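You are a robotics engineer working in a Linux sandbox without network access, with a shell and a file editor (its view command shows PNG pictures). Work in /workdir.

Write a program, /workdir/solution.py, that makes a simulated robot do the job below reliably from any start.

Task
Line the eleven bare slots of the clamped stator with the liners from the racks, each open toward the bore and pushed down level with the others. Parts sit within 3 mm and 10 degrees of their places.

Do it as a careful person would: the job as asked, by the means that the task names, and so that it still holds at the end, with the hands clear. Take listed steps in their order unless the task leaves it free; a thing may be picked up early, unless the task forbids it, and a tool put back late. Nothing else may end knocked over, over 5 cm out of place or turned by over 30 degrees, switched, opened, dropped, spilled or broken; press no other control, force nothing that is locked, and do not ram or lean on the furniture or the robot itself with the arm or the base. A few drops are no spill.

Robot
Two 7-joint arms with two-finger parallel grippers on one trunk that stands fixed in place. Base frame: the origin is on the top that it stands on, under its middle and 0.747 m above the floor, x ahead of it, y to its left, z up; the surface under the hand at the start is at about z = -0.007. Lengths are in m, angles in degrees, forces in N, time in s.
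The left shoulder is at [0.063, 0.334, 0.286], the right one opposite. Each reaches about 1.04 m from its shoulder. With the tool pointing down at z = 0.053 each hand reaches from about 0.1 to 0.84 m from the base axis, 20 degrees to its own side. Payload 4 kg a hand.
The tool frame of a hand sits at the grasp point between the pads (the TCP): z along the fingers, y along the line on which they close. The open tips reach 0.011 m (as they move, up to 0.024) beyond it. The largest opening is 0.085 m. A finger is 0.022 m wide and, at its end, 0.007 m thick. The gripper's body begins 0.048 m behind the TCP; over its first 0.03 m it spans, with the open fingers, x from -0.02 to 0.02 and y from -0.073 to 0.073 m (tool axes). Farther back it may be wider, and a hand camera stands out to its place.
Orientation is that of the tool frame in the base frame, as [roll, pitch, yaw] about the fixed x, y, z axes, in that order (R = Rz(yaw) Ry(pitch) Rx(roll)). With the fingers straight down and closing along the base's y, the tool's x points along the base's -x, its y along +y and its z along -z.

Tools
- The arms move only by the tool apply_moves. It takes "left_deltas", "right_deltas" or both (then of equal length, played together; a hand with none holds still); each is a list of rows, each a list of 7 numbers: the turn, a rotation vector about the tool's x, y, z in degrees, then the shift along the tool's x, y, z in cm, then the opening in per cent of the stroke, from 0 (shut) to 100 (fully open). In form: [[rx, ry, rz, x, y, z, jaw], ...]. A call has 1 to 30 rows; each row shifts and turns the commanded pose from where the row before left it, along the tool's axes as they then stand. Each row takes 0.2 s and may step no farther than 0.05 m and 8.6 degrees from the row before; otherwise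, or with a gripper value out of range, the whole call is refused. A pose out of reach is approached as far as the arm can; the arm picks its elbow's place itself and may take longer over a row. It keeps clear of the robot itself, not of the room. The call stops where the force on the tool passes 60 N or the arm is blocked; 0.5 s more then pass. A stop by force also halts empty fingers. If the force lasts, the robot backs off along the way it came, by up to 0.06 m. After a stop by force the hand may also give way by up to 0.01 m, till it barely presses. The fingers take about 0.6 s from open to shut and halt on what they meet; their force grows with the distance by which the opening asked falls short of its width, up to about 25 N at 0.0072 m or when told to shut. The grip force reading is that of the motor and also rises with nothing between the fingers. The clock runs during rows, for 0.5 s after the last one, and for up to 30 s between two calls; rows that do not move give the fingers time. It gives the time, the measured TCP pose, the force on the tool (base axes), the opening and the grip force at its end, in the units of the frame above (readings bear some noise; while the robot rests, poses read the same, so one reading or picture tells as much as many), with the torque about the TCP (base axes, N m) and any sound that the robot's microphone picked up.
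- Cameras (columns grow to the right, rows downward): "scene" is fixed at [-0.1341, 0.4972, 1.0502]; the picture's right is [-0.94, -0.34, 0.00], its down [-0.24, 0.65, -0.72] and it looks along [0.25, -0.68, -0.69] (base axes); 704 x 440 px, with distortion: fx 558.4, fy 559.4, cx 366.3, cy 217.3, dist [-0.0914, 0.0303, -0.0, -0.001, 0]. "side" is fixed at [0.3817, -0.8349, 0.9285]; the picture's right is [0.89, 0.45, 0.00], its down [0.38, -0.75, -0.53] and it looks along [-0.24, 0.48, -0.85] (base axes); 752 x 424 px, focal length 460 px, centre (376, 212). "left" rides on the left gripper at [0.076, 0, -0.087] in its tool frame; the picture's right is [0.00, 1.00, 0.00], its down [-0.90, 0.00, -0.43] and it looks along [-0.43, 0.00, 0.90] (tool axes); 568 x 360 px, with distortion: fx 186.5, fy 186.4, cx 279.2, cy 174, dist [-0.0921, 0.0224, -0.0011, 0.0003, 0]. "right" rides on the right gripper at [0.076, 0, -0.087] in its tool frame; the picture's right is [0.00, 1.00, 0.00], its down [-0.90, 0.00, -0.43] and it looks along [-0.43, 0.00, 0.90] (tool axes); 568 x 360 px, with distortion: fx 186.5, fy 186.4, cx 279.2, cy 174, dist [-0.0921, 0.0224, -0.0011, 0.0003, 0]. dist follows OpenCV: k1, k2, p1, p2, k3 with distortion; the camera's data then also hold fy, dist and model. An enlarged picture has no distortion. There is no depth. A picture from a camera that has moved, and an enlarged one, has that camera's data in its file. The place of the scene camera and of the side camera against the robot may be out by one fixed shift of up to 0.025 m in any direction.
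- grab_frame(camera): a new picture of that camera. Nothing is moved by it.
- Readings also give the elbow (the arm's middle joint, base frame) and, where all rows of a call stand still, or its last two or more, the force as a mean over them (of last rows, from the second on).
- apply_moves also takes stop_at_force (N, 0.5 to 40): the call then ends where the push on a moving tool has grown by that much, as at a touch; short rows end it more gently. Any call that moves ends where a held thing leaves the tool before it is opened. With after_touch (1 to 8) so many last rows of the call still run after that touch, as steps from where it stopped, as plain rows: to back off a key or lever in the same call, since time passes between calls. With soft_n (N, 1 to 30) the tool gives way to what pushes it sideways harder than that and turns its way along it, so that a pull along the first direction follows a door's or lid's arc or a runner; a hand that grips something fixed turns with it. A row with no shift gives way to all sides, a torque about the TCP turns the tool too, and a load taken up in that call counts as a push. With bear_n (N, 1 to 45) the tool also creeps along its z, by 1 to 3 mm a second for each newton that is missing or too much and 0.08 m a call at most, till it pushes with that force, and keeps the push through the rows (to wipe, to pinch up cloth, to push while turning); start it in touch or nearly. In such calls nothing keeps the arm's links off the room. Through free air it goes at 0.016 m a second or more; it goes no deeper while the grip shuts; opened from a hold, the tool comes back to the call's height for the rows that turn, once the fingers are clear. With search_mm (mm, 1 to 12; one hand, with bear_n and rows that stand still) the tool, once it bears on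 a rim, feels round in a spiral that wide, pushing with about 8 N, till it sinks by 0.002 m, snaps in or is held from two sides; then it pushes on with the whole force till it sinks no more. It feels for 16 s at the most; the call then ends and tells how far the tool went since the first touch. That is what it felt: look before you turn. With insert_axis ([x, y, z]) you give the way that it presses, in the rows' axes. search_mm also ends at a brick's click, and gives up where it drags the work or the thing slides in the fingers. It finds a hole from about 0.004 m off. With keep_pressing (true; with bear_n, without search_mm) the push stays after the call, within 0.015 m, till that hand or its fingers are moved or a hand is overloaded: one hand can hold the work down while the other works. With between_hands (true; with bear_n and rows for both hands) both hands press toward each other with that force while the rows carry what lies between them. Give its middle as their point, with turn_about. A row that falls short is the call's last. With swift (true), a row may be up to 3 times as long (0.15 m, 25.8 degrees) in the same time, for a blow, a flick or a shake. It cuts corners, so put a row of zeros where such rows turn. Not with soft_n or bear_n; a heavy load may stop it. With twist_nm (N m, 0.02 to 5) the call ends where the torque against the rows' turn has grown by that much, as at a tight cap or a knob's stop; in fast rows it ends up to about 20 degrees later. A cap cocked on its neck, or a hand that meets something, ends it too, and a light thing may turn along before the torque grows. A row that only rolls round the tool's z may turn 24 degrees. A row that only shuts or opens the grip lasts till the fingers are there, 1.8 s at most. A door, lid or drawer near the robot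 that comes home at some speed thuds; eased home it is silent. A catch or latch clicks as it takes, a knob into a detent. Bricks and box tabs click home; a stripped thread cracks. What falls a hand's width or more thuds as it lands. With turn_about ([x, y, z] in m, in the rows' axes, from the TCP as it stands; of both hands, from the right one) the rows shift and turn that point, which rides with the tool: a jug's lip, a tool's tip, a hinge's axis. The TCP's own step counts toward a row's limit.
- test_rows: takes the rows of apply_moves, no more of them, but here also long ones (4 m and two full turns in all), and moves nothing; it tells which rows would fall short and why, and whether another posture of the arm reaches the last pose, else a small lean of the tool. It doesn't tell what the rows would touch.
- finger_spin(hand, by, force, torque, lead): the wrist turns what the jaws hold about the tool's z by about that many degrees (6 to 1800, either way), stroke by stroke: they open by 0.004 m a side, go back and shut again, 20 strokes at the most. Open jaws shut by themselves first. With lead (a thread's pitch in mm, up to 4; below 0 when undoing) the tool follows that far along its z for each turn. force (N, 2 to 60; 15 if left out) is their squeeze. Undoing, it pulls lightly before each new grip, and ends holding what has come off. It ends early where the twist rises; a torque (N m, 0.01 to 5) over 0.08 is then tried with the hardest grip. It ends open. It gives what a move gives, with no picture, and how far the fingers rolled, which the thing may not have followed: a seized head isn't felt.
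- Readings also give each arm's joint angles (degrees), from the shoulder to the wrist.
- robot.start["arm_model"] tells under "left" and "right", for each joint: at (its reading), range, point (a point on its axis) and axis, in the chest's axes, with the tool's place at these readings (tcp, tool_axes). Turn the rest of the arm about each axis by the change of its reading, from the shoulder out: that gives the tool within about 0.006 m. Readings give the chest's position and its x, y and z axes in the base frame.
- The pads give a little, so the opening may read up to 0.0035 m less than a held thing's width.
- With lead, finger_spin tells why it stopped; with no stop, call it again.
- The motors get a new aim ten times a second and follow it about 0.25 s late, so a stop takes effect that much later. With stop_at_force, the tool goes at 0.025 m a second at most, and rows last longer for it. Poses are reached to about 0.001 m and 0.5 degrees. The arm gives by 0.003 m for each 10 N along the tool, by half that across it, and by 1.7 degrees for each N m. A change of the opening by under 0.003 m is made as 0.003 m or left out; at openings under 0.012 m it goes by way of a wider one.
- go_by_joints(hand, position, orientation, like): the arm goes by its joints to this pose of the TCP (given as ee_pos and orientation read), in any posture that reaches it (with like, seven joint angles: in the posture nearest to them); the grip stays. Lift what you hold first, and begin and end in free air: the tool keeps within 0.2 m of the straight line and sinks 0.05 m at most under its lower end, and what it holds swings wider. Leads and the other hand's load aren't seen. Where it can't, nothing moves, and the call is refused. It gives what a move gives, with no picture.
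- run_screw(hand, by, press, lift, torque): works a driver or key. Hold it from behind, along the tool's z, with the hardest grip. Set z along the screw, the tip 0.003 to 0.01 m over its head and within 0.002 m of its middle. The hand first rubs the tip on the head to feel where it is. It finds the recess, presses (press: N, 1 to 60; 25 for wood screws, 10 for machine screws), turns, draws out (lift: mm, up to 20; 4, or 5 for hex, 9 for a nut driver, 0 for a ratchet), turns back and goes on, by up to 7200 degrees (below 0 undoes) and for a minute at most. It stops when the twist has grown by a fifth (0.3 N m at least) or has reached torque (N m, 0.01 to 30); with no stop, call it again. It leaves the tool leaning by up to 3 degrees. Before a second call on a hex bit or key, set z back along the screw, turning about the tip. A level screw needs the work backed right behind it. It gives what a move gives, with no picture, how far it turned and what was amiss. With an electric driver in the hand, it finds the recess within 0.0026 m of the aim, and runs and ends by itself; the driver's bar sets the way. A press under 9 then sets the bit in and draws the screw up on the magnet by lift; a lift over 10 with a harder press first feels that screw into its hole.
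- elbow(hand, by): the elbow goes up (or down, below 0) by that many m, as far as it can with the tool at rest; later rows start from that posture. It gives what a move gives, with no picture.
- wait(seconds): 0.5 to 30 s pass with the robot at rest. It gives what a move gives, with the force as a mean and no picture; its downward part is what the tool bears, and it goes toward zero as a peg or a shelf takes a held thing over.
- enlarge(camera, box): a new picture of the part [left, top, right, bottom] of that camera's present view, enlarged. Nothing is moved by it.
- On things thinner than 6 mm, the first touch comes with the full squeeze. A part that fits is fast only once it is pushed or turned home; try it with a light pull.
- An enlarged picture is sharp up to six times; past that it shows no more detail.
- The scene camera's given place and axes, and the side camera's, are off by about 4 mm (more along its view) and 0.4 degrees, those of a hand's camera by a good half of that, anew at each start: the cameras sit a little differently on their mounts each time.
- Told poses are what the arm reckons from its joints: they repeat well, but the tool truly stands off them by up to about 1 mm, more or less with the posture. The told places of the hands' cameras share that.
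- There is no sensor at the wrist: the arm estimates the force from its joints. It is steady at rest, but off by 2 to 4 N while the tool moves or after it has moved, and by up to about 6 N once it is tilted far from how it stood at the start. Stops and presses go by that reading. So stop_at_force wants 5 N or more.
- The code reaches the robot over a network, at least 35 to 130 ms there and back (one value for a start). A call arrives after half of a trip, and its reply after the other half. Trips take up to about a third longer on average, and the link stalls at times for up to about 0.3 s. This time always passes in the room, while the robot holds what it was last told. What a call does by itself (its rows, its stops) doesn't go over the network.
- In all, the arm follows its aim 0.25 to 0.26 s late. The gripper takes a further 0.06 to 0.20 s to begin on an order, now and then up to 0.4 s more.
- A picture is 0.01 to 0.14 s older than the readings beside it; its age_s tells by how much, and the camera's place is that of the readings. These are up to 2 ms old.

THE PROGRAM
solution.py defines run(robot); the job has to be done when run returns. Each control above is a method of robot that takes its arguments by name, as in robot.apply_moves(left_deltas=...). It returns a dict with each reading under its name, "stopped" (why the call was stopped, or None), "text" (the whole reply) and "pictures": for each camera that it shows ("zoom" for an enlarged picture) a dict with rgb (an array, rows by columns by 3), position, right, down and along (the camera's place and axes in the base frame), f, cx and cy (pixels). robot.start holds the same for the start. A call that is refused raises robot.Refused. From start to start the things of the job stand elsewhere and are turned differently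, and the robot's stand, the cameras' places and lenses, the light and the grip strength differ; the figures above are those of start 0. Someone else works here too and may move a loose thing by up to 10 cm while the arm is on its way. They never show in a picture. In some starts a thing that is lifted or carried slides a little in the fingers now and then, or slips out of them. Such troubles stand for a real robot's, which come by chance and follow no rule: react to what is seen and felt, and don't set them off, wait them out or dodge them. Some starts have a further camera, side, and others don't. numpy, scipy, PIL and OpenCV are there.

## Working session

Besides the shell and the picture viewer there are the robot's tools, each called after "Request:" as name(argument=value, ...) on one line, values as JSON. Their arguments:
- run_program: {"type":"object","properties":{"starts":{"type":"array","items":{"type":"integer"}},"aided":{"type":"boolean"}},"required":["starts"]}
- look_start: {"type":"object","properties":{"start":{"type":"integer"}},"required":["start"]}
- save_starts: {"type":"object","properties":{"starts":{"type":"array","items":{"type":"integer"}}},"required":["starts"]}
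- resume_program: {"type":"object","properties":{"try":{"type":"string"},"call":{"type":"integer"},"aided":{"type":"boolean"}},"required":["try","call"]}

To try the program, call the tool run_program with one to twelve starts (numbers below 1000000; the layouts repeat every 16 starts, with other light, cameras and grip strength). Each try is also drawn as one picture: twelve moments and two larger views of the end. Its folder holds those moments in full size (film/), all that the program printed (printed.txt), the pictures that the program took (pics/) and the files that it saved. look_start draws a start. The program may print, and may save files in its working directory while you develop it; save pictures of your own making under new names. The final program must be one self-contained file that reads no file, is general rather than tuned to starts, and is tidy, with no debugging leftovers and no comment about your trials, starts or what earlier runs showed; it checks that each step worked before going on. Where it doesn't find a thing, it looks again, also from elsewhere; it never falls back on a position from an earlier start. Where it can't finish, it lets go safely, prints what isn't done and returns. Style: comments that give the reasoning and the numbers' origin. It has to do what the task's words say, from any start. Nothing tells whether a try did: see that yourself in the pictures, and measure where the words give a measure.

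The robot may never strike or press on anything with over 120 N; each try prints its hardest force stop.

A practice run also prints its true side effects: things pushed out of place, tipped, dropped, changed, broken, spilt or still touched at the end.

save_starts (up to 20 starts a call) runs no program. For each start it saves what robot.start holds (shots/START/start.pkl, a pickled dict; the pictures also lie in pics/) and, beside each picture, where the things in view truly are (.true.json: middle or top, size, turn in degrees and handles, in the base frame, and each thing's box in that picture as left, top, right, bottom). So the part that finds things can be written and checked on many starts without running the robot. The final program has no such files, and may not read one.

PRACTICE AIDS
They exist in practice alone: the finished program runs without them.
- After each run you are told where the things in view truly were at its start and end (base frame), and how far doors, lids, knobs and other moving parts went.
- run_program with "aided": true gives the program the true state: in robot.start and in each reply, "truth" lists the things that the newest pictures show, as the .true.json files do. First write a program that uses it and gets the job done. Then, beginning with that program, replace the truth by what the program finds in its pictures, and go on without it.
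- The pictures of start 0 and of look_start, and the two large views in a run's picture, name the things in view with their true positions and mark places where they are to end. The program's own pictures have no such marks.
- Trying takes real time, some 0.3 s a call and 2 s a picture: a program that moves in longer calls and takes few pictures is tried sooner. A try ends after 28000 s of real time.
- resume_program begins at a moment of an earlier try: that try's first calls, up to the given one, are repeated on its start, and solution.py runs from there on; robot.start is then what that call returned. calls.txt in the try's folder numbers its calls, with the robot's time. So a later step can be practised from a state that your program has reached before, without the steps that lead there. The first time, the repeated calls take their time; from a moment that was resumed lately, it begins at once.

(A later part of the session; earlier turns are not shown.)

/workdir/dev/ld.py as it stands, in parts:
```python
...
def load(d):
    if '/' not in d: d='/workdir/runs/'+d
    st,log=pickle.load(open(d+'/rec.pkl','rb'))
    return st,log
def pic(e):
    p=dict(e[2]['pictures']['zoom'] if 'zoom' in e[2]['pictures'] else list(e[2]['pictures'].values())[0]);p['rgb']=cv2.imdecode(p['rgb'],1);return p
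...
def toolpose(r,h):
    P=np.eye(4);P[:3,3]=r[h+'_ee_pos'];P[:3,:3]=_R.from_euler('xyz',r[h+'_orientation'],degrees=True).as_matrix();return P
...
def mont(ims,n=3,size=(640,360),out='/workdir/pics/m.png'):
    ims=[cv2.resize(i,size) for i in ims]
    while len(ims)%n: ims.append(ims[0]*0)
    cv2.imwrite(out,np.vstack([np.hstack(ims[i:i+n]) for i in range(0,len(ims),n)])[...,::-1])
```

```bash
cd /workdir && cat src/d_arm.py src/b4_liner.py src/b5_stray.py; cat dev/calls.py dev/ld.py
```

```text
# ---------------------------------------------------------------- the arms

def tip_reach(opening):
    """How far the fingertips stand beyond the TCP; they draw back on an arc as they open."""
    return TIP_REACH - 12.5 * MM * (opening / STROKE) ** 3


def finger_balls(opening):
    """Balls that cover the fingertips, the fingers and their links at this opening."""
    half, tip = opening / MM / 2, tip_reach(opening) / MM
    balls = [(0, half + 8, tip - 28, 13), (0, half / 2 + 11, -38, 21)]
    for x in (-1, 1):
        balls += [(7 * x, half + 3.5, tip - 4, 4), (5.5 * x, half + 4, tip - 13, 6.5),
                  (6 * x, half + 24, -28, 11), (6 * x, half / 2 + 40, -48, 13)]
    return [MM * np.array([x, side * y, z, r]) for side in (-1, 1) for x, y, z, r in balls]


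class Arm:
    """One arm with its gripper and hand camera."""

    def __init__(self, robot, hand):
        self.robot, self.hand, self.reply = robot, hand, robot.start
        self.chain = Chain(robot.start, hand)
        self.aim, self.opening = self.pose, STROKE   # as last commanded
        self.lens = View(robot.start["pictures"][hand])
        self.camera = np.linalg.inv(self.pose) @ self.lens.pose   # in the tool frame
        self.cast = np.ones(3)
        self.held = None   # the pose of the liner in the fingers, in the tool frame

    @property
    def pose(self):
        pose = shift(self.reply[self.hand + "_ee_pos"])
        angles = self.reply[self.hand + "_orientation"]
        pose[:3, :3] = Rotation.from_euler("xyz", angles, degrees=True).as_matrix()
        return pose

    @property
    def joints(self):
        return np.array(self.reply[self.hand + "_joint angles"], float)

    @property
    def width(self):
        return self.reply[self.hand + "_grip_width"]

    def tip_balls(self):
        """Balls that cover the fingers as they stand, and what they hold."""
        balls = finger_balls(self.width)
        if self.held is not None:
            balls += [(*apply(self.held, z * Z), 11 * MM) for z in np.linspace(0, LINER_LENGTH - 5 * MM, 6)]
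        return balls

    def call(self, control, **arguments):
        try:
            return control(**arguments)
        except self.robot.Refused as refusal:
            raise Blocked(f"a call for the {self.hand} arm was refused: {refusal}") from None

    def note(self, reply, aim):
        """Takes in a move's reply; False if the move was stopped or fell short."""
        self.reply = reply
        arrived = not reply["stopped"] and np.linalg.norm((self.pose - aim)[:3, 3]) < 3 * MM
        self.aim = aim if arrived else self.pose
        if self.held is not None and self.width < max(self.opening + MM, LINER_WIDTH / 2):
            self.held = None
            raise Setback("a liner slipped out of the fingers", self.pose[:3, 3])
        return arrived

    def move(self, pose, step=20 * MM, **options):
        """Moves straight to the pose, by that step a row; False if it did not get there."""
        start = self.aim
        twist, way = turn_between(start, pose), (pose - start)[:3, 3]
        count = int(max(np.linalg.norm(way) / step, np.linalg.norm(twist) / 5)) + 1
        poses = [shift(way * t) @ start @ turn(twist * t) for t in np.linspace(0, 1, count + 1)]
        rows = [np.r_[twist / count, 100 * way / count @ here[:3, :3], 100 * self.opening / STROKE].tolist()
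                for here in poses[:-1]]
        for first in range(0, count, 30):
            reply = self.call(self.robot.apply_moves, **{self.hand + "_deltas": rows[first:first + 30]}, **options)
            if not self.note(reply, poses[min(first + 30, count)]):
                return False
        return True

    def lift(self, height, step=20 * MM, **options):
        return self.move(raised(self.aim, height), step, **options)

    def feel_down(self, depth):
        """Goes down by that much, slowly at the end; False if it touched something before."""
        return self.lift(15 * MM - depth, 5 * MM, stop_at_force=10) and self.lift(-15 * MM, 1.5 * MM, stop_at_force=6)

    def settle(self, pose, point):
        """Moves to the pose and trims it till this point of the tool is where it belongs."""
        self.move(pose)
        # The arm follows in steps of about 1 mm, so the demand is eased from try to try.
        for tolerance in MM * np.array([0.35, 0.5, 0.65, 0.8]):
            miss = (apply(pose, point) - apply(self.pose, point)) * (1, 1, 0)
            if np.linalg.norm(miss) < tolerance:
                break
            self.move(shift(miss) @ self.aim)

    def grip(self, opening):
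        self.opening = opening
        rows = [[0, 0, 0, 0, 0, 0, 100 * opening / STROKE]] * 2
        self.note(self.call(self.robot.apply_moves, **{self.hand + "_deltas": rows}), self.aim)

    def pinch(self):
        """Takes a liner by whichever of its sizes lies between the fingers; False if none does."""
        # 4 mm of squeeze make about 8 N. The full grip buckles a liner except across its width.
        for size in (LINER_LENGTH, LINER_DEPTH, LINER_WIDTH):
            if size < self.opening:
                self.grip(size - 4 * MM)
                if self.width > size - 3 * MM:
                    return self.width < size + 3 * MM
        return False

    def take_posture(self, q):
        pose = self.chain.frames(q[None])[0][0]
        angles = Rotation.from_matrix(pose[:3, :3]).as_euler("xyz", degrees=True)
        reply = self.call(self.robot.go_by_joints, hand=self.hand, position=pose[:3, 3].tolist(),
                          orientation=angles.tolist(), like=q.tolist())
        if not self.note(reply, pose):
            raise Blocked(f"the {self.hand} arm was stopped on its way")

    def look(self, points):
        """An enlarged picture that takes in these points."""
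        camera = self.pose @ self.camera
        uv = self.lens.project(points, camera)
        box = np.clip([uv.min(0) - 2, uv.max(0) + 2], 0, self.lens.rgb.shape[1::-1])
        reply = self.call(self.robot.enlarge, camera=self.hand, box=box.astype(int).ravel().tolist())
        return View(reply["pictures"]["zoom"], camera, self.cast)

    def calibrate(self):
        """Corrects the camera's place on the hand by where it sees the pads; False if it doesn't."""
        self.grip(STROKE)
        view = self.look(apply(self.pose, MM * np.array([(11, -58, -30), (11, 58, -30), (11, 0, 15)])))
        seen, share = locate_tool(view, self.pose, self.width)
        if share > 0.7:
            self.camera = np.linalg.inv(seen) @ view.pose
        return share > 0.7


# ---------------------------------------------------------------- liners and fingers

def spot_rims(view, pose, half, yaws):
    """The poses of the upright liners whose rims show level with this pose, clearest first."""
    step = 0.25 * MM
    local = level_grid(np.zeros(3), half, step)
    uv = view.project(apply(pose, local))
    lines = np.array([[0, 0, 0, *heading(angle)] for angle in range(0, 180, 15)])
    ridges = [clarity(view, uv, normal, RIDGE, 2) for normal in trace(view, lines, pose)[1]]
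    scores = np.zeros((len(yaws), *local.shape[:2]), np.float32)
    sides = [polyline(ends, RIDGE, 0.8 * MM) for ends in zip(RIM_CORNERS, RIM_CORNERS[1:])]
    for (score, yaw), side in itertools.product(zip(scores, yaws), sides):
        # All five sides count alike: the short ones tell which way the liner is open.
        share = ridges[round((bearing(side[0, 3:6]) + yaw) / 15) % len(ridges)] / len(side) / len(sides)
        for offset in np.rint(apply(turn(yaw * Z), side[:, :3])[:, :2] / step).astype(int):
            score += np.roll(share, -offset, (0, 1))
    found = []
    while scores.max() > 0.5:
        k, i, j = np.unravel_index(scores.argmax(), scores.shape)
        found.append(pose @ shift(local[i, j]) @ turn(yaws[k] * Z))
        scores[:, flat_distance(local, local[i, j]) < 22 * MM] = 0
    return found


def pad_outline(opening):
    """The grey side of each wide open pad (34 x 5 mm, behind 1.5 mm of rubber) and its far edge."""
    lines = [((11, 1.5, 6), (11, 1.5, -26), STEP), ((11, 6.5, -26), (11, 6.5, -3), STEP),
             ((11, 0, 7.3), (11, 6.5, 7.3), BORDER), ((11, 1.5, -26.7), (11, 6.5, -26.7), BORDER),
             ((-11, 0, 6), (-11, 0, -26), BORDER)]
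    return np.vstack([polyline(((MM * np.array([a, b]) + opening / 2 * Y) * (1, side, 1))[::side], look)
                      for a, b, look in lines for side in (-1, 1)])


def locate_tool(view, tool, opening):
    """Where the pads show the tool to be, and the share of their outline that fits."""
    outline = pad_outline(opening)
    poses = variations(tool, x=span(9 * MM, MM), y=span(8 * MM, 0.7 * MM), z=span(10 * MM, MM))
    guess = best_match(view, outline[::3], poses, reach=3, full=0.5)
    return fit(view, outline, guess, (3, 3, 3, 0.2, 0.2, 0.2), (1, 0.6, 0.4), tool)


def both_sides(a, b, look, spacing):
    """The line from a to b on either half of a liner, all in mm."""
    return np.vstack([polyline(MM * np.array([a, b]) * (1, side, 1), look, spacing * MM) for side in (-1, 1)])


# What the hand camera sees of a liner from behind. A rack hides its foot. The pads hide its
# neck and shade its rim, all but the legs' tips, which show how it is twisted.
UPPER_BACK = polyline(mirrored([(7.85, 2.2, 0)]), BORDER, 0.3 * MM)
STANDING = np.vstack([UPPER_BACK, RIM[RIM[:, 0] < 5 * MM], both_sides((6, 4.6, 6), (6, 4.6, 46), BORDER, 2)])
HELD = np.vstack([UPPER_BACK,
                  both_sides((-8.2, 2.26, 0), (-5.7, 2.54, 0), RIDGE, 0.25),
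                  both_sides((-5.7, 2.54, 0), (5.55, 3.81, 0), BORDER, 0.8),
                  both_sides((5.7, 3.95, 0), (8.2, 2.6, 0), BORDER, 0.4),
                  both_sides((6, 4.6, 28), (6, 4.6, 72), BORDER, 2),
                  polyline(mirrored([(5.6, 4.0, 76), (8.25, 2.55, 76)])[::-1], STEP, 0.4 * MM)])
PINCH = MM * np.array([5.8, 0, 12])   # the pads hold a liner by its widest line, and it turns about that


def locate_standing(view, liner):
    """The pose of the upright liner near the expected one, and the share of it that shows."""
    poses = variations(liner, x=span(8 * MM, 0.4 * MM), y=span(8 * MM, 0.3 * MM), rz=span(6, 3))
    scores = match(view, STANDING, poses, reach=2, full=0.3)
    return fit(view, STANDING, poses[scores.argmax()], (5, 5, 0.01, 1, 0.01, 5), (0.8, 0.4))[0], scores.max()


def fold_twist(view, liner):
    """By how much the liner is twisted from this pose, going by the two folds down its back."""
    # The folds run 2.8 mm to either side, and 2.8 mm before the flanks that placed the liner.
    # They are faint, so the picture is averaged along them.
    across, twists = span(4, 0.05), span(9, 0.2)
    back = MM * np.stack(np.broadcast_arrays(9, across[:, None], np.arange(32, 68, 0.25)), -1)
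    shades = np.nan_to_num(view.sample(apply(liner, back))).mean(1)
    change = np.linalg.norm(ndimage.gaussian_filter1d(shades, 2, axis=0, order=1), axis=1)
    return twists[sum(np.interp(2.8 * (side + np.radians(twists)), across, change) for side in (-1, 1)).argmax()]


def locate_held(view, liner):
    """The pose of the liner in the fingers, near the one it was taken in, and the share that fits."""
    outline, expected = HELD - np.r_[PINCH, 0, 0, 0, 0], liner @ shift(PINCH)
    # First how it has slid along the pads, then how it is twisted between them.
    pose = best_match(view, outline[::2], variations(
        expected, z=span(14 * MM, 0.4 * MM), ry=span(15, 0.25), rz=span(5, 5)), reach=2, full=0.3)
    pose = best_match(view, outline, variations(
        pose, y=span(0.8 * MM, 0.2 * MM), rx=span(0.9, 0.3), rz=[-turn_between(expected, pose)[2]]))
    pose, _ = fit(view, outline, pose, (0.6, 0.5, 0.6, 0.7, 1, 0.01), (0.6, 0.4), expected)
    twist = turn(fold_twist(view, pose @ shift(-PINCH)) * Z)
    pose, share = fit(view, outline, pose @ twist, (0.6, 0.5, 0.6, 0.7, 1, 0.1), (0.4, 0.4), expected @ twist)
    return pose @ shift(-PINCH), share


def locate_slot(view, stator, bare, slot, tool, liner):
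    """The stator's pose from those slots round this one that fingers and liner leave in view."""
    outline = ring_outline(bare)
    uv = view.project(apply(stator, outline[:, :3]))
    end, flank, finger = view.project(np.vstack([
        apply(liner, MM * np.array([(10, 0, 76), (6, 6, 50)])), apply(tool, (PAD_HALF, 0, TIP_REACH))]))
    aside, width = np.abs(uv[:, 0] - end[0]), abs(flank[0] - end[0])
    hidden = ((uv[:, 1] > end[1]) & (aside < width)) | ((uv[:, 1] > finger[1]) & (aside < 5 * width))
    near = unit(outline[:, :3]) @ heading(slot * SLOT_STEP) > 0.4
    outline = outline[near & ~hidden]
    # Under half the slots' 15 mm pitch, so that no slot is taken for its neighbour.
    offsets = span(6 * MM, 0.5 * MM)
    guess = best_match(view, outline, variations(stator, x=offsets, y=offsets), reach=2, full=0.5)
    return fit(view, outline, guess, (3, 3, 2, 0.15, 0.15, 0.5), (1.5, 1, 0.7), stator)


# ---------------------------------------------------------------- a fallen liner

def greyness(rgb):
    """1 for grey, about 0.5 for a white wall in the bench's green light; 0 for bench, wood and black."""
    red, green, blue = np.moveaxis(np.nan_to_num(rgb) + 1, -1, 0)
    tint = np.maximum(np.abs(red / green - 1.01), np.abs(blue / green - 0.95) / 1.5)
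    return np.clip((0.2 - tint) / 0.14, 0, 1) * np.clip(green / 10 - 1, 0, 1)


def silhouette_match(view, poses):
    """How well the picture shows a grey bar with a liner's silhouette; these poses are of its middle."""
    section = MM * np.array([(x * a, y * b, 0) for x, y in ((9, 2.7), (5, 4.5)) for a in (-1, 1) for b in (-1, 1)])
    middle, axis = poses[:, None, :3, 3], poses[:, None, :3, 2]
    corners = section @ poses[:, :3, :3].transpose(0, 2, 1)
    ray = unit(middle - view.pose[:3, 3])
    across = unit(np.cross(axis, ray))
    along = np.cross(ray, across)

    def outermost(direction):
        return np.take_along_axis(corners, (corners * direction).sum(-1, keepdims=True).argmax(1, keepdims=True), 1)

    def edge(points, outward):
        """Grey 3 mm within, another colour or darker 3 mm without, and the change midway."""
        inner, before, after, outer = view.sample(points + MM * np.reshape([-3, -1, 1, 3], (4, 1, 1, 1)) * outward)
        grey = greyness(inner)
        brighter = (inner - outer).mean(-1) / (inner.mean(-1) + 30)
        shown = np.maximum(2 * (grey - greyness(outer)), np.minimum(2 * grey, 1) * np.tanh(3 * brighter))
        midway = ((before - after) * (inner - outer)).sum(-1) / (((inner - outer) ** 2).sum(-1) + 30)
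        return np.nan_to_num(shown.clip(0, 1) * (0.4 + 0.6 * midway.clip(0, 1))).mean(1)

    stations = np.linspace(-0.45, 0.45, 7)[:, None] * LINER_LENGTH * axis
    sides = [edge(middle + stations + outermost(s * across), s * across) for s in (-1, 1)]
    ends = [edge(middle + s * LINER_LENGTH / 2 * axis + 0.7 * outermost(s * along)
                 + np.array([[-0.4], [0.4]]) * outermost(across), s * along) for s in (-1, 1)]
    return np.sqrt(np.prod(sides, 0)) * (1 + np.sum(ends, 0)) / 3


def spot_stray(views, centre, half, gap):
    """The likeliest liner, lying any way, outside the known things: (score, pose of its middle).

    gap gives a point's distance from those things. Many guesses each climb toward a better
    match by random steps, which shrink as the guesses are thinned out.
    """
    def score(poses):
        # Three views have to agree, hence a geometric mean; something may hide the liner in a fourth.
        each = np.sort([silhouette_match(view, poses) for view in views], 0)[-3:]
        mean = np.exp(np.log(each + 0.1).mean(0)) - 0.1
        spine = poses[:, None, :3, 3] + MM * np.array([[-30], [0], [30]]) * poses[:, None, :3, 2]
        return mean * (gap(spine).min(1) > 0)

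    random = np.random.default_rng(0)
    points = np.vstack([level_grid(centre + height * Z, half, 3 * MM).reshape(-1, 3)
                        for height in np.arange(4 * MM, 0.1, 4 * MM)])
    grey = np.mean([greyness(view.sample(points)) for view in views], 0)
    points = points[(grey > 0.45) & (gap(points) > 2 * MM)]
    if not len(points):
        return 0, None
    poses = np.tile(np.eye(4), (30000, 1, 1))
    # What has fallen is most likely low and level.
    weight = 1 / (points[:, 2] - centre[2] + 0.01) ** 2
    poses[:, :3, 3] = random.choice(points, len(poses), p=weight / weight.sum())
    angles = random.uniform(0, 360, (len(poses), 3))
    angles[:, 1] = 90 + 8 * random.standard_cauchy(len(poses))
    poses[:, :3, :3] = Rotation.from_euler("ZYZ", angles, degrees=True).as_matrix()
    scores = np.concatenate([score(some) for some in np.split(poses, 10)])
    for count, step in zip(np.geomspace(300, 3, 36).astype(int), np.geomspace(4, 0.15, 36)):
        best = np.argsort(-scores)[:count]
        steps = step * random.normal(size=(count, 1500 // count, 6)) * (MM, MM, 2 * MM, 2, 2, 10)
        steps[:, 0] = 0
        trials = poses[best, None] @ motions(steps.reshape(-1, 6)).reshape(count, -1, 4, 4)
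        results = score(trials.reshape(-1, 4, 4)).reshape(count, -1)
        poses, scores = trials[np.arange(count), results.argmax(1)], results.max(1)
    pose = poses[scores.argmax()]
    # Propped on the lowest thing there is, the stator's plate, it would slope by 9 degrees.
    slope = np.degrees(np.arcsin(pose[2, 2]))
    if abs(slope) < 7:
        pose = pose @ turn(slope * unit(np.cross(Z, pose[:3, 2])) @ pose[:3, :3])
    return scores.max(), pose


import sys; sys.path.insert(0,'/workdir/dev')
from ld import *
np.set_printoptions(precision=1,suppress=True,linewidth=200)
st,log=load(sys.argv[1])
for i in eval(sys.argv[2]):
    e=log[i];r=e[2]
    if not isinstance(r,dict) or 'time' not in r or e[0]=='enlarge': continue
    T=[t for t in r.get('truth',[]) if 'slot liner' in t['name']]
    h=e[1].get('hand') or ('left' if 'left_deltas' in e[1] else 'right')
    p=np.array(r[h+'_ee_pos'])
    t=min(T,key=lambda t:np.linalg.norm((t['centre']-p)[:2])) if T else None
    print(i,e[0][:5],h,r['who'][-4:-1],p*1e3,t and (t['centre'],t['tilt']),r[h+'_wrist_force'],r[h+'_joint angles'],str(r['stopped'])[:30], r.get('heard',''))
    if len(sys.argv)>3 and i==int(sys.argv[3]): print(r['text'][:700])
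import pickle,cv2,glob,numpy as np
def load(d):
    if '/' not in d: d='/workdir/runs/'+d
    st,log=pickle.load(open(d+'/rec.pkl','rb'))
    return st,log
def pic(e):
    p=dict(e[2]['pictures']['zoom'] if 'zoom' in e[2]['pictures'] else list(e[2]['pictures'].values())[0]);p['rgb']=cv2.imdecode(p['rgb'],1);return p
def zooms(log): return [(i,e) for i,e in enumerate(log) if e[0]=='enlarge' and isinstance(e[2],dict)]
from scipy.spatial.transform import Rotation as _R
def toolpose(r,h):
    P=np.eye(4);P[:3,3]=r[h+'_ee_pos'];P[:3,:3]=_R.from_euler('xyz',r[h+'_orientation'],degrees=True).as_matrix();return P
def before(log,i):
    while not(isinstance(log[i][2],dict) and 'time' in log[i][2]):i-=1
    return log[i][2]
def draw(view,items,up=2,gain=1.0,crop=None):
    im=cv2.resize((view.rgb*gain).clip(0,255).astype(np.uint8),None,fx=up,fy=up,interpolation=cv2.INTER_CUBIC)
    for pts,col in items:
        for u,v in view.project(pts)*up:
            if 0<=u<im.shape[1] and 0<=v<im.shape[0]: im[int(v),int(u)]=col
    if crop is not None:
        uv=view.project(crop)*up;lo=np.maximum(uv.min(0)-20,0).astype(int);hi=(uv.max(0)+20).astype(int);im=im[lo[1]:hi[1],lo[0]:hi[0]]
    return np.ascontiguousarray(im)
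def looks(d,who=None):
    import ap,os
    st,log=load(d);p=f'/workdir/dev/looks_{d}.pkl'
    for l in pickle.load(open(p if os.path.exists(p) else f'/workdir/runs/{d}/looks.pkl','rb')):
        if who is None or l['who'] in who:
            e=log[l['i']];l['view']=ap.View(pic(e),l['cam']);l['truth']=[t for t in e[2].get('truth',[])];l['run']=d
            l['liners']=[t for t in l['truth'] if 'slot liner' in t['name']]
            yield l
def runs(*pre):
    import os
    return sorted(d for d in os.listdir('/workdir/runs') if d.startswith(pre))
def mont(ims,n=3,size=(640,360),out='/workdir/pics/m.png'):
    ims=[cv2.resize(i,size) for i in ims]
    while len(ims)%n: ims.append(ims[0]*0)
    cv2.imwrite(out,np.vstack([np.hstack(ims[i:i+n]) for i in range(0,len(ims),n)])[...,::-1])
```

```bash
cd /workdir && ls runs/032_start900012 | head -30; grep -n -v -E 'slid|stray [0-9]+ [0-9] 0\.[012]|thud' runs/032_start900012/printed.txt | cut -c1-170 | tail -50 | head -40
```

```text
calls.txt
film
film.png
looks.pkl
pics
printed.txt
rec.pkl
solution.py
105:   share rack 0.92
110:  stray 450 4 0.31 [ 226.88 -198.27   34.29] tilt 40.6 (array([91.12, 29.27, 14.71]), 0)
111:  stray 461 4 0.33 [ 224.73 -209.69   42.38] tilt 27.6 (array([93.27, 40.69,  6.62]), 0)
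113:  stray 478 4 0.34 [ 457.71 -248.88   41.35] tilt 21.0 (array([-66.71,  11.88,   7.65]), 0)
114:  stray 488 4 0.34 [ 458.31 -248.87   41.21] tilt 22.0 (array([-67.31,  11.87,   7.79]), 0)
117:Setback: the fingers missed a liner.
118:   share locate_stator 0.9
119:   lined [ 91  62  65  52  52 -32  28  23  22  33  58  76  66  72  67  71  66  69  66  71  66  84  83  90]
120:   share locate_leaflet 0.65
121:   share locate_stator 0.93
122:   lined [ 97  96  91  67  80 -35  70  33  27  17  17  22  22  34  45  77  75  80  76  81  79  89  90  97]
123:   share rack 0.9
124:   share rack 0.92
125:  stray 549 4 0.3 [ 373.18 -163.38   97.15] tilt 63.9 (array([-11.18, -10.62, -48.15]), 0)
127:  stray 565 4 0.31 [ 453.51 -226.32   40.09] tilt 17.7 (array([-61.51,   4.32,   8.91]), 0)
128:  stray 573 4 0.3 [ 460.6  -246.01   42.95] tilt 24.0 (array([-69.6 ,   9.01,   6.05]), 0)
130:  stray 590 4 0.35 [ 321.64 -109.75   42.21] tilt 19.7 (array([ 50.36,  18.75, -10.21]), 38)
131:  stray 598 4 0.36 [ 319.48 -116.08   43.5 ] tilt 26.5 (array([ 14.52, -49.92,   5.5 ]), 0)
135:  stray 626 4 0.32 [33.85 43.39 85.46] tilt 11.6 (array([ 284.15, -212.39,  -36.46]), 0)
138:Setback: the fingers missed a liner.
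139:   share locate_stator 0.94
140:   lined [ 98  83  96  85  80 -35  58  39  30  29  17  10  11  15  26  55  90  81  75  81  79  89  89  92]
141:   share locate_leaflet 0.87
142:   share locate_stator 0.93
143:   lined [ 97 100  95  84  71 -34  74  34  31  26  13  12  11  17  31  65  78  79  79  79  78  88  86  93]
144:   share rack 0.9
145:   share rack 0.94
148:  stray 715 4 0.3 [ 231.27 -194.16   33.12] tilt 54.1 (array([86.73, 25.16, 15.88]), 0)
149:  stray 725 4 0.3 [ 226.3  -207.6    44.05] tilt 28.2 (array([91.7 , 38.6 ,  4.95]), 0)
151:  stray 743 4 0.35 [ 334.67 -110.15   31.75] tilt 49.1 (array([37.33, 19.15,  0.25]), 38)
152:  stray 752 4 0.37 [ 320.48 -115.     40.36] tilt 27.1 (array([ 13.52, -51.  ,   8.64]), 0)
153:  stray 761 4 0.35 [67.87 -9.19 61.04] tilt 22.0 (array([ 250.13, -159.81,  -12.04]), 0)
159:Setback: the fingers missed a liner.
160:   share locate_stator 0.89
161:   lined [ 81  54  59  42  59 -29  49  35  23  25  46  59  65  69  62  65  68  64  72  72  83  88  94  91]
162:   share locate_leaflet 0.82
163:   share locate_stator 0.92
164:   lined [ 98  93  95  79  69 -34  65  43  36  24  16  12  11  19  32  64  92  75  80  86  83  88  86  89]
165:   share rack 0.89
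166:   share rack 0.94
```

```bash
cd /workdir && sed -n 84,106p runs/032_start900012/printed.txt | cut -c1-200; cd dev; python - <<'E'
from ld import *
np.set_printoptions(precision=1,suppress=True,linewidth=200)
st,log=load('032_start900012')
idx=[i for i,e in enumerate(log) if isinstance(e[2],dict) and 'who' in e[2] and 'push_home' in e[2]['who']]
print(idx[-8:])
for i in range(idx[-1]-34,idx[-1]+2):
    e=log[i];r=e[2]
    if e[0]=='enlarge': print(i,'enlarge');continue
    h=e[1].get('hand') or ('left' if 'left_deltas' in e[1] else 'right')
    print(i,e[0][:5],h,r['who'][-4:-1],np.array(r[h+'_ee_pos'])*1e3,r[h+'_orientation'],r[h+'_wrist_force'],r[h+'_grip_width'],str(r['stopped'])[:30], r.get('heard',''))
E
```

```text
   push -0.1 8
   share locate_standing 0.55
right 609.0 20.0 3.0 [ 0.11 -0.06] True
   held 0.75 [0.5  0.15 0.04] [ 0.21 -0.24  0.98]
   share locate_slot 0.54
   held 0.63 [0.35 0.06 0.13] [ 0.19 -0.16  1.98]
   share locate_slot 0.63
   push -1.2 8
   share locate_standing 0.62
right 655.9 -10.0 3.0 [-0.1  -0.17] True
   held 0.71 [ 0.21  0.01 -0.05] [0.11 0.15 1.96]
   share locate_slot 0.83
   held 0.76 [0.07 0.   0.18] [0.02 0.13 0.98]
   share locate_slot 0.69
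   push -0.7 8
   share locate_stator 0.9
   lined [ 66  57  65  58  55 -32  33  20  18  29  41  54  59  75  59  60  66  73  90  83  95  91  89  92]
   share locate_leaflet 0.87
   share locate_stator 0.93
   lined [ 98  91  89  70  65 -34  56  24  31  32  19  24  27  25  48  71  81  74  77  82  80  81  88  94]
   share rack 0.9
   share rack 0.92
  stray 421 4 0.13 [  3.4  -78.01  85.93] tilt 48.6 (array([-172.4 , -201.99,   88.07]), 10)
[314, 315, 335, 336, 337, 338, 339, 340]
306 apply right ['insert', 'settle', 'move'] [ 316.8 -163.8  155.6] [179.5, 19.7, 108.6] [-1.2, -0.5, -0.1] 0.0091 None 
307 apply right ['insert', 'lift', 'move'] [ 316.5 -163.7  147.1] [179.5, 19.7, 108.6] [-1.4, 0.1, 1.2] 0.0091 None 
308 apply right ['insert', 'lift', 'move'] [ 316.5 -163.5  118.9] [179.4, 19.7, 108.6] [-2.1, 0.2, 0.3] 0.0091 None 
309 apply right ['line_slots', 'insert', 'grip'] [ 316.5 -163.6  118.8] [179.4, 19.7, 108.6] [-2.0, 0.2, 0.3] 0.0178 None 
310 apply right ['push_home', 'lift', 'move'] [ 316.9 -163.9  152.8] [179.4, 19.6, 108.6] [-1.1, 0.3, -2.0] 0.0178 None 
311 apply right ['line_slots', 'push_home', 'grip'] [ 316.7 -164.2  152.8] [179.5, 19.7, 108.6] [-0.8, 0.5, -2.3] 0.0 None 
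312 apply right ['line_slots', 'push_home', 'move'] [ 318.6 -168.2  152.5] [-179.9, 19.8, 106.7] [-0.7, 1.3, -1.4] 0.0 None 
313 apply right ['line_slots', 'push_home', 'move'] [ 318.6 -168.6  117.8] [180.0, 19.8, 106.7] [0.6, 1.4, 1.5] 0.0 None 
314 apply right ['line_slots', 'push_home', 'move'] [ 319.1 -168.   112.4] [180.0, 19.8, 106.7] [0.9, 1.0, 3.0] 0.0 stopped in row 10 (right hand) 
315 apply right ['line_slots', 'push_home', 'move'] [ 317.5 -168.7  193.8] [-180.0, 19.7, 106.7] [-0.5, 0.8, -2.8] 0.0 None 
316 go_by right ['line_slots', 'travel', 'take_posture'] [ -40.6 -156.9  450.1] [179.8, 0.2, 119.9] [-1.1, 2.5, -0.4] 0.0 None 
317 go_by right ['line_slots', 'travel', 'take_posture'] [-104.1 -166.9  177. ] [-180.0, -9.8, 0.1] [-1.2, 0.8, 0.3] 0.0 None 
318 apply right ['g', 'pick', 'move'] [-103.7 -166.4  122.4] [179.9, -9.9, 0.1] [-0.5, 0.5, 0.2] 0.0178 None 
319 enlarge
320 apply right ['g', 'pick', 'move'] [-103.5 -166.3  106.7] [179.9, -9.8, -0.4] [-0.7, 0.9, 0.5] 0.0178 None 
321 apply right ['pick', 'lift', 'move'] [-104.  -166.2   73. ] [180.0, -9.8, -0.4] [0.1, 1.5, -0.3] 0.0178 None 
322 apply right ['g', 'pick', 'grip'] [-103.8 -166.1   72.7] [180.0, -9.8, -0.4] [0.1, 1.5, -0.3] 0.0091 None 
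323 apply right ['pick', 'lift', 'move'] [-104.1 -166.6  177. ] [180.0, -9.8, -0.4] [0.2, -0.6, -0.5] 0.0091 None 
324 go_by right ['line_slots', 'travel', 'take_posture'] [ -39.9 -157.   449.4] [179.9, 0.0, 120.0] [0.0, 0.8, -0.2] 0.0091 None 
325 go_by right ['line_slots', 'travel', 'take_posture'] [ 305.  -175.1  188.1] [179.9, -9.9, 122.1] [-1.4, 2.2, 0.0] 0.0091 None 
326 enlarge
327 apply right ['line_slots', 'insert', 'move'] [ 305.2 -175.1  160.4] [179.9, -9.9, 123.7] [0.0, 0.5, -0.3] 0.0091 None 
328 enlarge
329 apply right ['insert', 'settle', 'move'] [ 304.1 -175.   156.4] [179.9, -9.9, 123.7] [-0.1, 0.8, 0.7] 0.0091 None 
330 apply right ['insert', 'settle', 'move'] [ 304.7 -176.3  155.9] [179.9, -9.9, 123.6] [-0.8, 0.8, 0.6] 0.0091 None 
331 apply right ['insert', 'settle', 'move'] [ 304.8 -175.   156.2] [179.9, -9.9, 123.7] [-0.5, 0.8, 0.6] 0.0091 None 
332 apply right ['insert', 'lift', 'move'] [ 305.1 -175.2  146.7] [179.9, -9.9, 123.6] [-1.3, 1.0, 1.8] 0.0091 None 
333 apply right ['insert', 'lift', 'move'] [ 305.1 -175.1  117.5] [179.9, -9.9, 123.7] [0.6, 1.1, 0.9] 0.0091 None 
334 apply right ['line_slots', 'insert', 'grip'] [ 305.1 -175.2  117.7] [179.9, -9.9, 123.2] [0.7, 1.4, 1.0] 0.0178 None 
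335 apply right ['push_home', 'lift', 'move'] [ 304.9 -175.2  152. ] [179.9, -9.8, 123.1] [-0.4, -0.2, 0.0] 0.0178 None 
336 apply right ['line_slots', 'push_home', 'grip'] [ 305.  -175.1  151.9] [179.9, -9.9, 123.1] [-0.3, -0.2, 0.1] 0.0 None 
337 apply right ['line_slots', 'push_home', 'move'] [ 302.7 -171.4  151.6] [179.9, -9.8, 122.1] [0.7, 0.3, 0.6] 0.0 None 
338 apply right ['line_slots', 'push_home', 'move'] [ 302.  -171.   116.3] [179.9, -9.9, 122.1] [0.6, 3.3, 0.9] 0.0 None 
339 apply right ['line_slots', 'push_home', 'move'] [ 302.6 -171.4  112. ] [179.9, -9.9, 122.1] [0.9, 1.8, 0.8] 0.0 stopped in row 8 (right hand): 
340 apply right ['line_slots', 'push_home', 'move'] [ 302.1 -171.7  193. ] [180.0, -9.3, 122.1] [0.1, 1.9, -1.5] 0.0 None 
341 go_by right ['go_to_any', 'travel', 'take_posture'] [ 361.9 -270.9  205.5] [180.0, -0.1, 120.1] [0.4, 2.4, -0.8] 0.0 None 
```

```bash
cd /workdir/dev; python - <<'E'
from ld import *
np.set_printoptions(precision=1,suppress=True,linewidth=200)
st,log=load('032_start900012')
for i in range(326,345):
    e=log[i];r=e[2]
    T=[t for t in r.get('truth',[]) if 'slot liner' in t['name']]
    print(i,e[0],len(T), r.get('text','')[-200:] if 'ear' in r.get('text','') else '')
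    if e[0]=='enlarge':
        for t in T: print('   ',t['name'],np.array(t['centre'])*1e3,t['tilt'])
ims=[pic(log[i])['rgb'] for i in (319,326,328,342)]
print([i.shape for i in ims])
mont(ims,2,(800,600))
E
```

```text
326 enlarge 11 
    short slot liner [ 362. -174.   49.] 0
    short slot liner [ 318. -169.   49.] 0
    short slot liner [ 334. -166.   49.] 0
    short slot liner [ 348. -168.   49.] 0
    short slot liner [ 374. -182.   49.] 0
    short slot liner [ 305. -175.  152.] 0
    short slot liner [ 391. -237.   49.] 0
    short slot liner [ 384. -194.   49.] 0
    short slot liner [ 390. -207.   49.] 0
    short slot liner [ 392. -222.   49.] 0
    short slot liner [ 385. -251.   49.] 0
327 apply_moves 11 
328 enlarge 11 
    short slot liner [ 362. -174.   49.] 0
    short slot liner [ 318. -169.   49.] 0
    short slot liner [ 334. -166.   49.] 0
    short slot liner [ 348. -168.   49.] 0
    short slot liner [ 374. -182.   49.] 0
    short slot liner [ 305. -175.  124.] 0
    short slot liner [ 391. -237.   49.] 0
    short slot liner [ 384. -194.   49.] 0
    short slot liner [ 390. -207.   49.] 0
    short slot liner [ 392. -222.   49.] 0
    short slot liner [ 385. -251.   49.] 0
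329 apply_moves 11 
330 apply_moves 11 
331 apply_moves 11 
332 apply_moves 11 
333 apply_moves 11 
334 apply_moves 11 
335 apply_moves 11 
336 apply_moves 11 
337 apply_moves 11 
338 apply_moves 11 
339 apply_moves 11 
340 apply_moves 11 
341 go_by_joints 11 
342 enlarge 11 
    short slot liner [ 362. -174.   49.] 0
    short slot liner [ 318. -169.   49.] 0
    short slot liner [ 334. -166.   49.] 0
    short slot liner [ 348. -168.   49.] 0
    short slot liner [ 374. -182.   49.] 0
    short slot liner [ 370. -283.  144.] 10
    short slot liner [ 391. -237.   49.] 0
    short slot liner [ 384. -194.   49.] 0
    short slot liner [ 390. -207.   49.] 0
    short slot liner [ 392. -222.   49.] 0
    short slot liner [ 385. -251.   49.] 0
343 go_by_joints 11 
344 enlarge 11 
    short slot liner [ 362. -174.   49.] 0
    short slot liner [ 318. -169.   49.] 0
    short slot liner [ 334. -166.   49.] 0
    short slot liner [ 348. -168.   49.] 0
    short slot liner [ 374. -182.   49.] 0
    short slot liner [ 474. -119.  374.] 10
    short slot liner [ 391. -237.   49.] 0
    short slot liner [ 384. -194.   49.] 0
    short slot liner [ 390. -207.   49.] 0
    short slot liner [ 392. -222.   49.] 0
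    short slot liner [ 385. -251.   49.] 0
[(357, 568, 3), (357, 568, 3), (357, 568, 3), (357, 568, 3)]
```

View /workdir/pics/m.png

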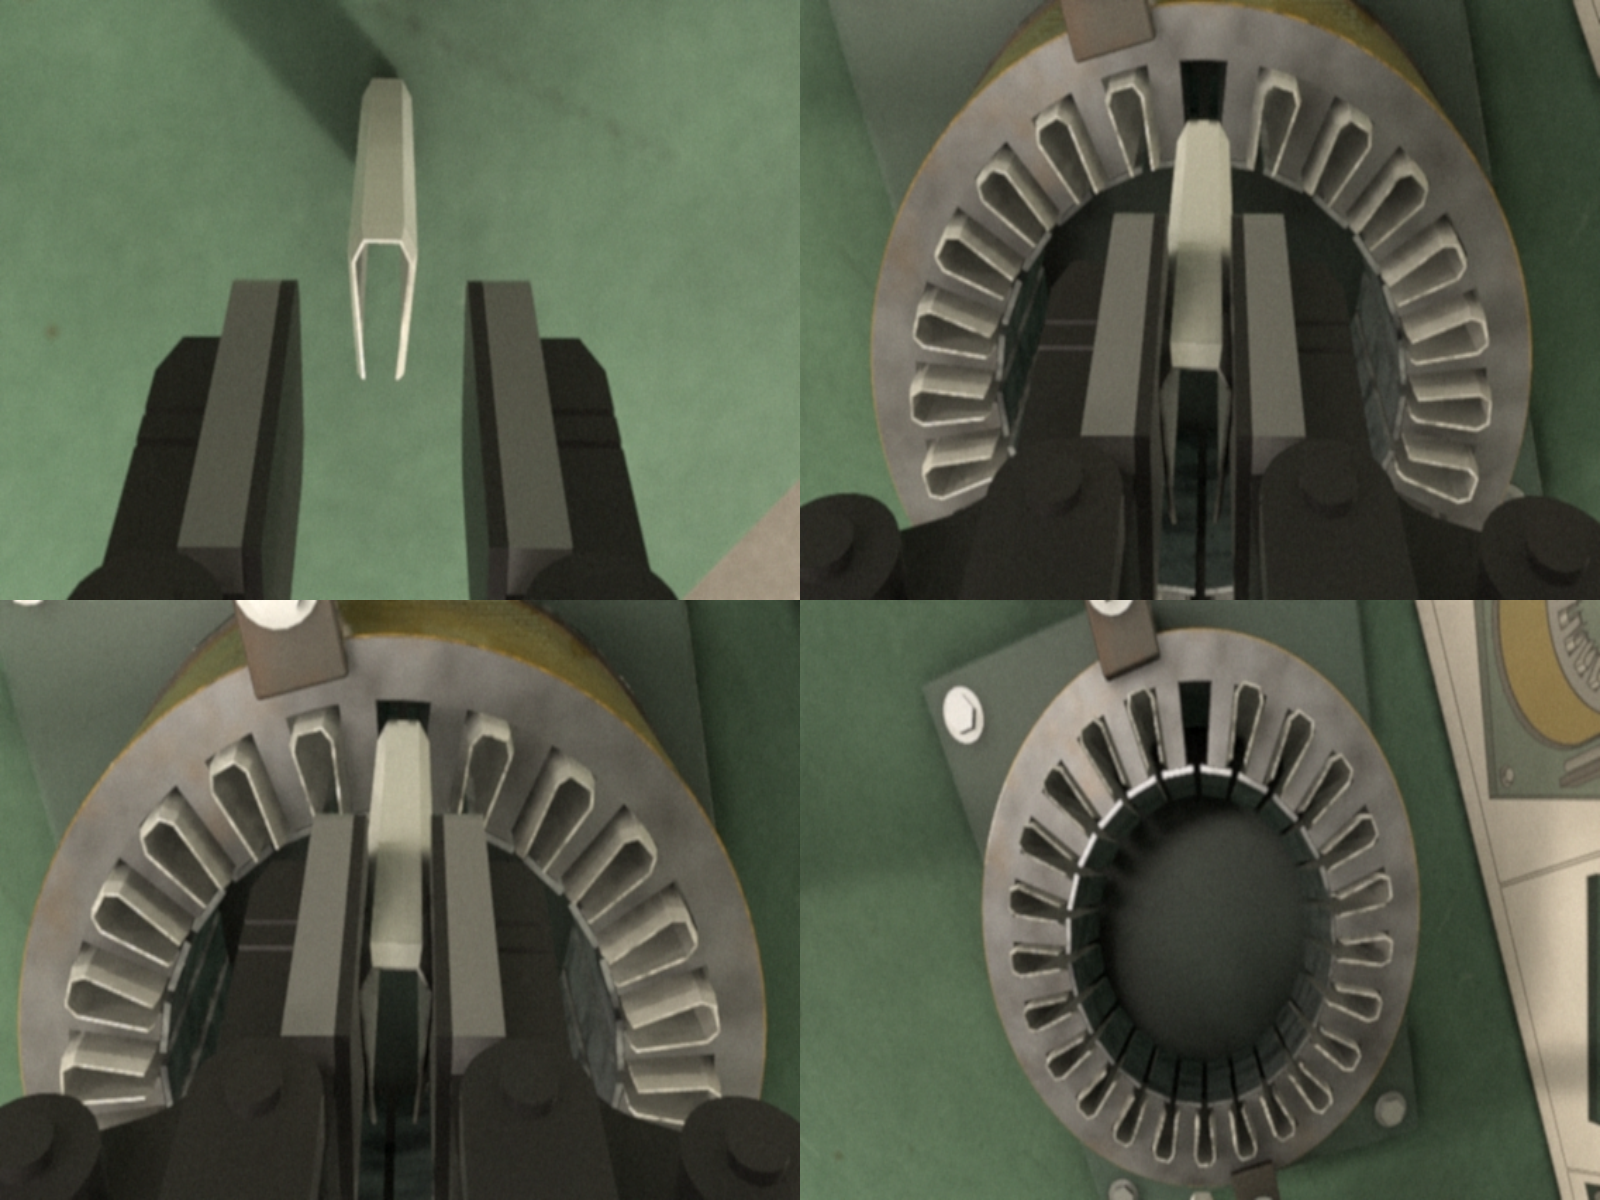

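```bash
cd /workdir/dev; python - <<'E'
from ld import *
np.set_printoptions(precision=1,suppress=True,linewidth=200)
st,log=load('032_start900012')
for i in range(331,420):
    e=log[i];r=e[2]
    if e[0]=='enlarge' or not isinstance(r,dict): continue
    T=[t for t in r.get('truth',[]) if 'slot liner' in t['name']]
    if len(T)<11: continue
    t=T[5]
    P=toolpose(r,'right')
    if i<350 or i%8==0: print(i,e[0][:5],r['who'][-3:-1],np.array(t['centre'])*1e3,t['tilt'],t.get('turn'),(np.linalg.inv(P)@np.r_[t['centre'],1])[:3]*1e3,r['right_grip_width'],r['right_gripper_force'])
print(log[339][2]['text'][:600]);print(log[339][1])
print(T[5])
E
```

```text
331 apply ['settle', 'move'] [ 305. -175.  120.] 0 None [-6.3  0.1 35.6] 0.0091 27.0
332 apply ['lift', 'move'] [ 305. -175.  111.] 0 None [-5.9 -0.  35.2] 0.0091 26.4
333 apply ['lift', 'move'] [ 305. -175.   81.] 0 None [-6.1 -0.1 36. ] 0.0091 27.4
334 apply ['insert', 'grip'] [ 305. -175.   49.] 0 None [-11.6  -0.1  67.7] 0.0178 0.0
335 apply ['lift', 'move'] [ 305. -175.   49.] 0 None [-17.4   0.  101.5] 0.0178 0.0
336 apply ['push_home', 'grip'] [ 305. -175.   49.] 0 None [-17.6  -0.1 101.4] 0.0 20.7
337 apply ['push_home', 'move'] [ 305. -175.   49.] 0 None [-21.7  -0.1 100.4] 0.0 20.3
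338 apply ['push_home', 'move'] [ 305. -175.   49.] 0 None [-16.5   0.3  65.4] 0.0 21.2
339 apply ['push_home', 'move'] [ 305. -175.   49.] 1 None [-15.1   0.   61.3] 0.0 17.1
340 apply ['push_home', 'move'] [ 305. -176.  130.] 1 None [-15.3   0.2  61.3] 0.0 16.5
341 go_by ['travel', 'take_posture'] [ 370. -284.  144.] 10 None [-15.5   0.4  61.5] 0.0 17.5
343 go_by ['travel', 'take_posture'] [ 474. -119.  374.] 10 None [-14.8   0.4  61.7] 0.0 16.8
345 go_by ['travel', 'take_posture'] [ 358. -503.  389.] 10 None [-15.4  -0.1  61.4] 0.0 17.5
346 go_by ['travel', 'take_posture'] [ 358. -503.  389.] 10 None [-15.4   0.1  61.2] 0.0 17.0
348 go_by ['travel', 'take_posture'] [ 506. -416.  344.] 10 None [-14.7   0.3  61.6] 0.0 17.2
352 go_by ['travel', 'take_posture'] [ 384. -484.  140.] 10 None [-15.6   0.2  61.6] 0.0 17.0
360 go_by ['travel', 'take_posture'] [ 544. -658.  140.] 10 None [-15.7   0.6  61.4] 0.0 17.3
368 go_by ['travel', 'take_posture'] [ 537. -743.  140.] 10 None [-15.3   0.4  61.5] 0.0 16.7
376 go_by ['travel', 'take_posture'] [ 537. -743.  140.] 10 None [-15.3   0.5  61.5] 0.0 17.2
384 go_by ['travel', 'take_posture'] [-100. -238.  389.] 10 None [-15.4  -0.4  61.2] 0.0 17.0
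400 go_by ['travel', 'take_posture'] [ 601. -305.  208.] 10 None [-15.4  -0.7  61.4] 0.0 17.3
416 go_by ['travel', 'take_posture'] [  60. -145.  388.] 10 None [-15.    0.1  62.2] 0.0 17.1
time: 690.7
left_ee_pos: [0.3721, 0.1497, 0.45]
left_orientation: [179.9, -0.2, -30.0]
left_wrist_force: [-0.2, 0.1, 0.0]
left_ft_torque: [0.21, -0.01, 0.01]
left_grip_width: 0.0
left_gripper_force: 20.5
left_joint angles: [30.2, 6.8, 0.6, 73.0, -0.1, 100.0, 0.3]
left_elbow: [0.1061, 0.3099, 0.7041]
right_ee_pos: [0.3026, -0.1714, 0.112]
right_orientation: [179.9, -9.9, 122.1]
right_wrist_force: [0.9, 1.8, 0.8]
right_ft_torque: [-0.35, 0.06, -0.01]
right_grip_width: 0.0
right_gripper_force: 17.1
right_joint angles: [15.7, 18.5, -8.3, 130.5, -13.1, 33.2, 109.5]
right_elbow: [0.1892, -0.2991, 0.
{'right_deltas': [[6.716114805845358e-16, 3.941087153024291e-16, -4.9399567229426906e-17, -0.018534437634364537, -1.1080416489652766e-05, 0.10842733233591832, 0.0], [6.716114805845358e-16, 3.941087153024291e-16, -4.9399567229426906e-17, -0.018534437634364537, -1.108041648965151e-05, 0.10842733233591832, 0.0], [6.716114805845358e-16, 3.941087153024291e-16, -4.9399567229426906e-17, -0.018534437634364537, -1.1080416489650255e-05, 0.10842733233591832, 0.0], [6.716114805845358e-16, 3.941087153024291e-16, -4.9399567229426906e-17, -0.01853443763436454, -1.1080416489649e-05, 0.10842733233591832, 0.0], [6.716114805845358e-16, 3.941087153024291e-16, -4.9399567229426906e-17, -0.01853443763436454, -1.1080416489647746e-05, 0.10842733233591832, 0.0], [6.716114805845358e-16, 3.941087153024291e-16, -4.9399567229426906e-17, -0.01853443763436454, -1.1080416489646491e-05, 0.10842733233591832, 0.0], [6.716114805845358e-16, 3.941087153024291e-16, -4.9399567229426906e-17, -0.01853443763436454, -1.1080416489645236e-05,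 0.10842733233591832, 0.0], [6.716114805845358e-16, 3.941087153024291e-16, -4.9399567229426906e-17, -0.018534437634364544, -1.108041648964398e-05, 0.10842733233591832, 0.0], [6.716114805845358e-16, 3.941087153024291e-16, -4.9399567229426906e-17, -0.018534437634364544, -1.1080416489642727e-05, 0.10842733233591832, 0.0], [6.716114805845358e-16, 3.941087153024291e-16, -4.9399567229426906e-17, -0.018534437634364544, -1.1080416489641471e-05, 0.10842733233591832, 0.0]], 'stop_at_force': 8}
{'name': 'short slot liner', 'centre': [-0.233, -0.144, 0.174], 'size': [0.009, 0.018, 0.076], 'yaw': -34.0, 'tilt': 10, 'foot_top_z': [0.135, 0.213]}
```

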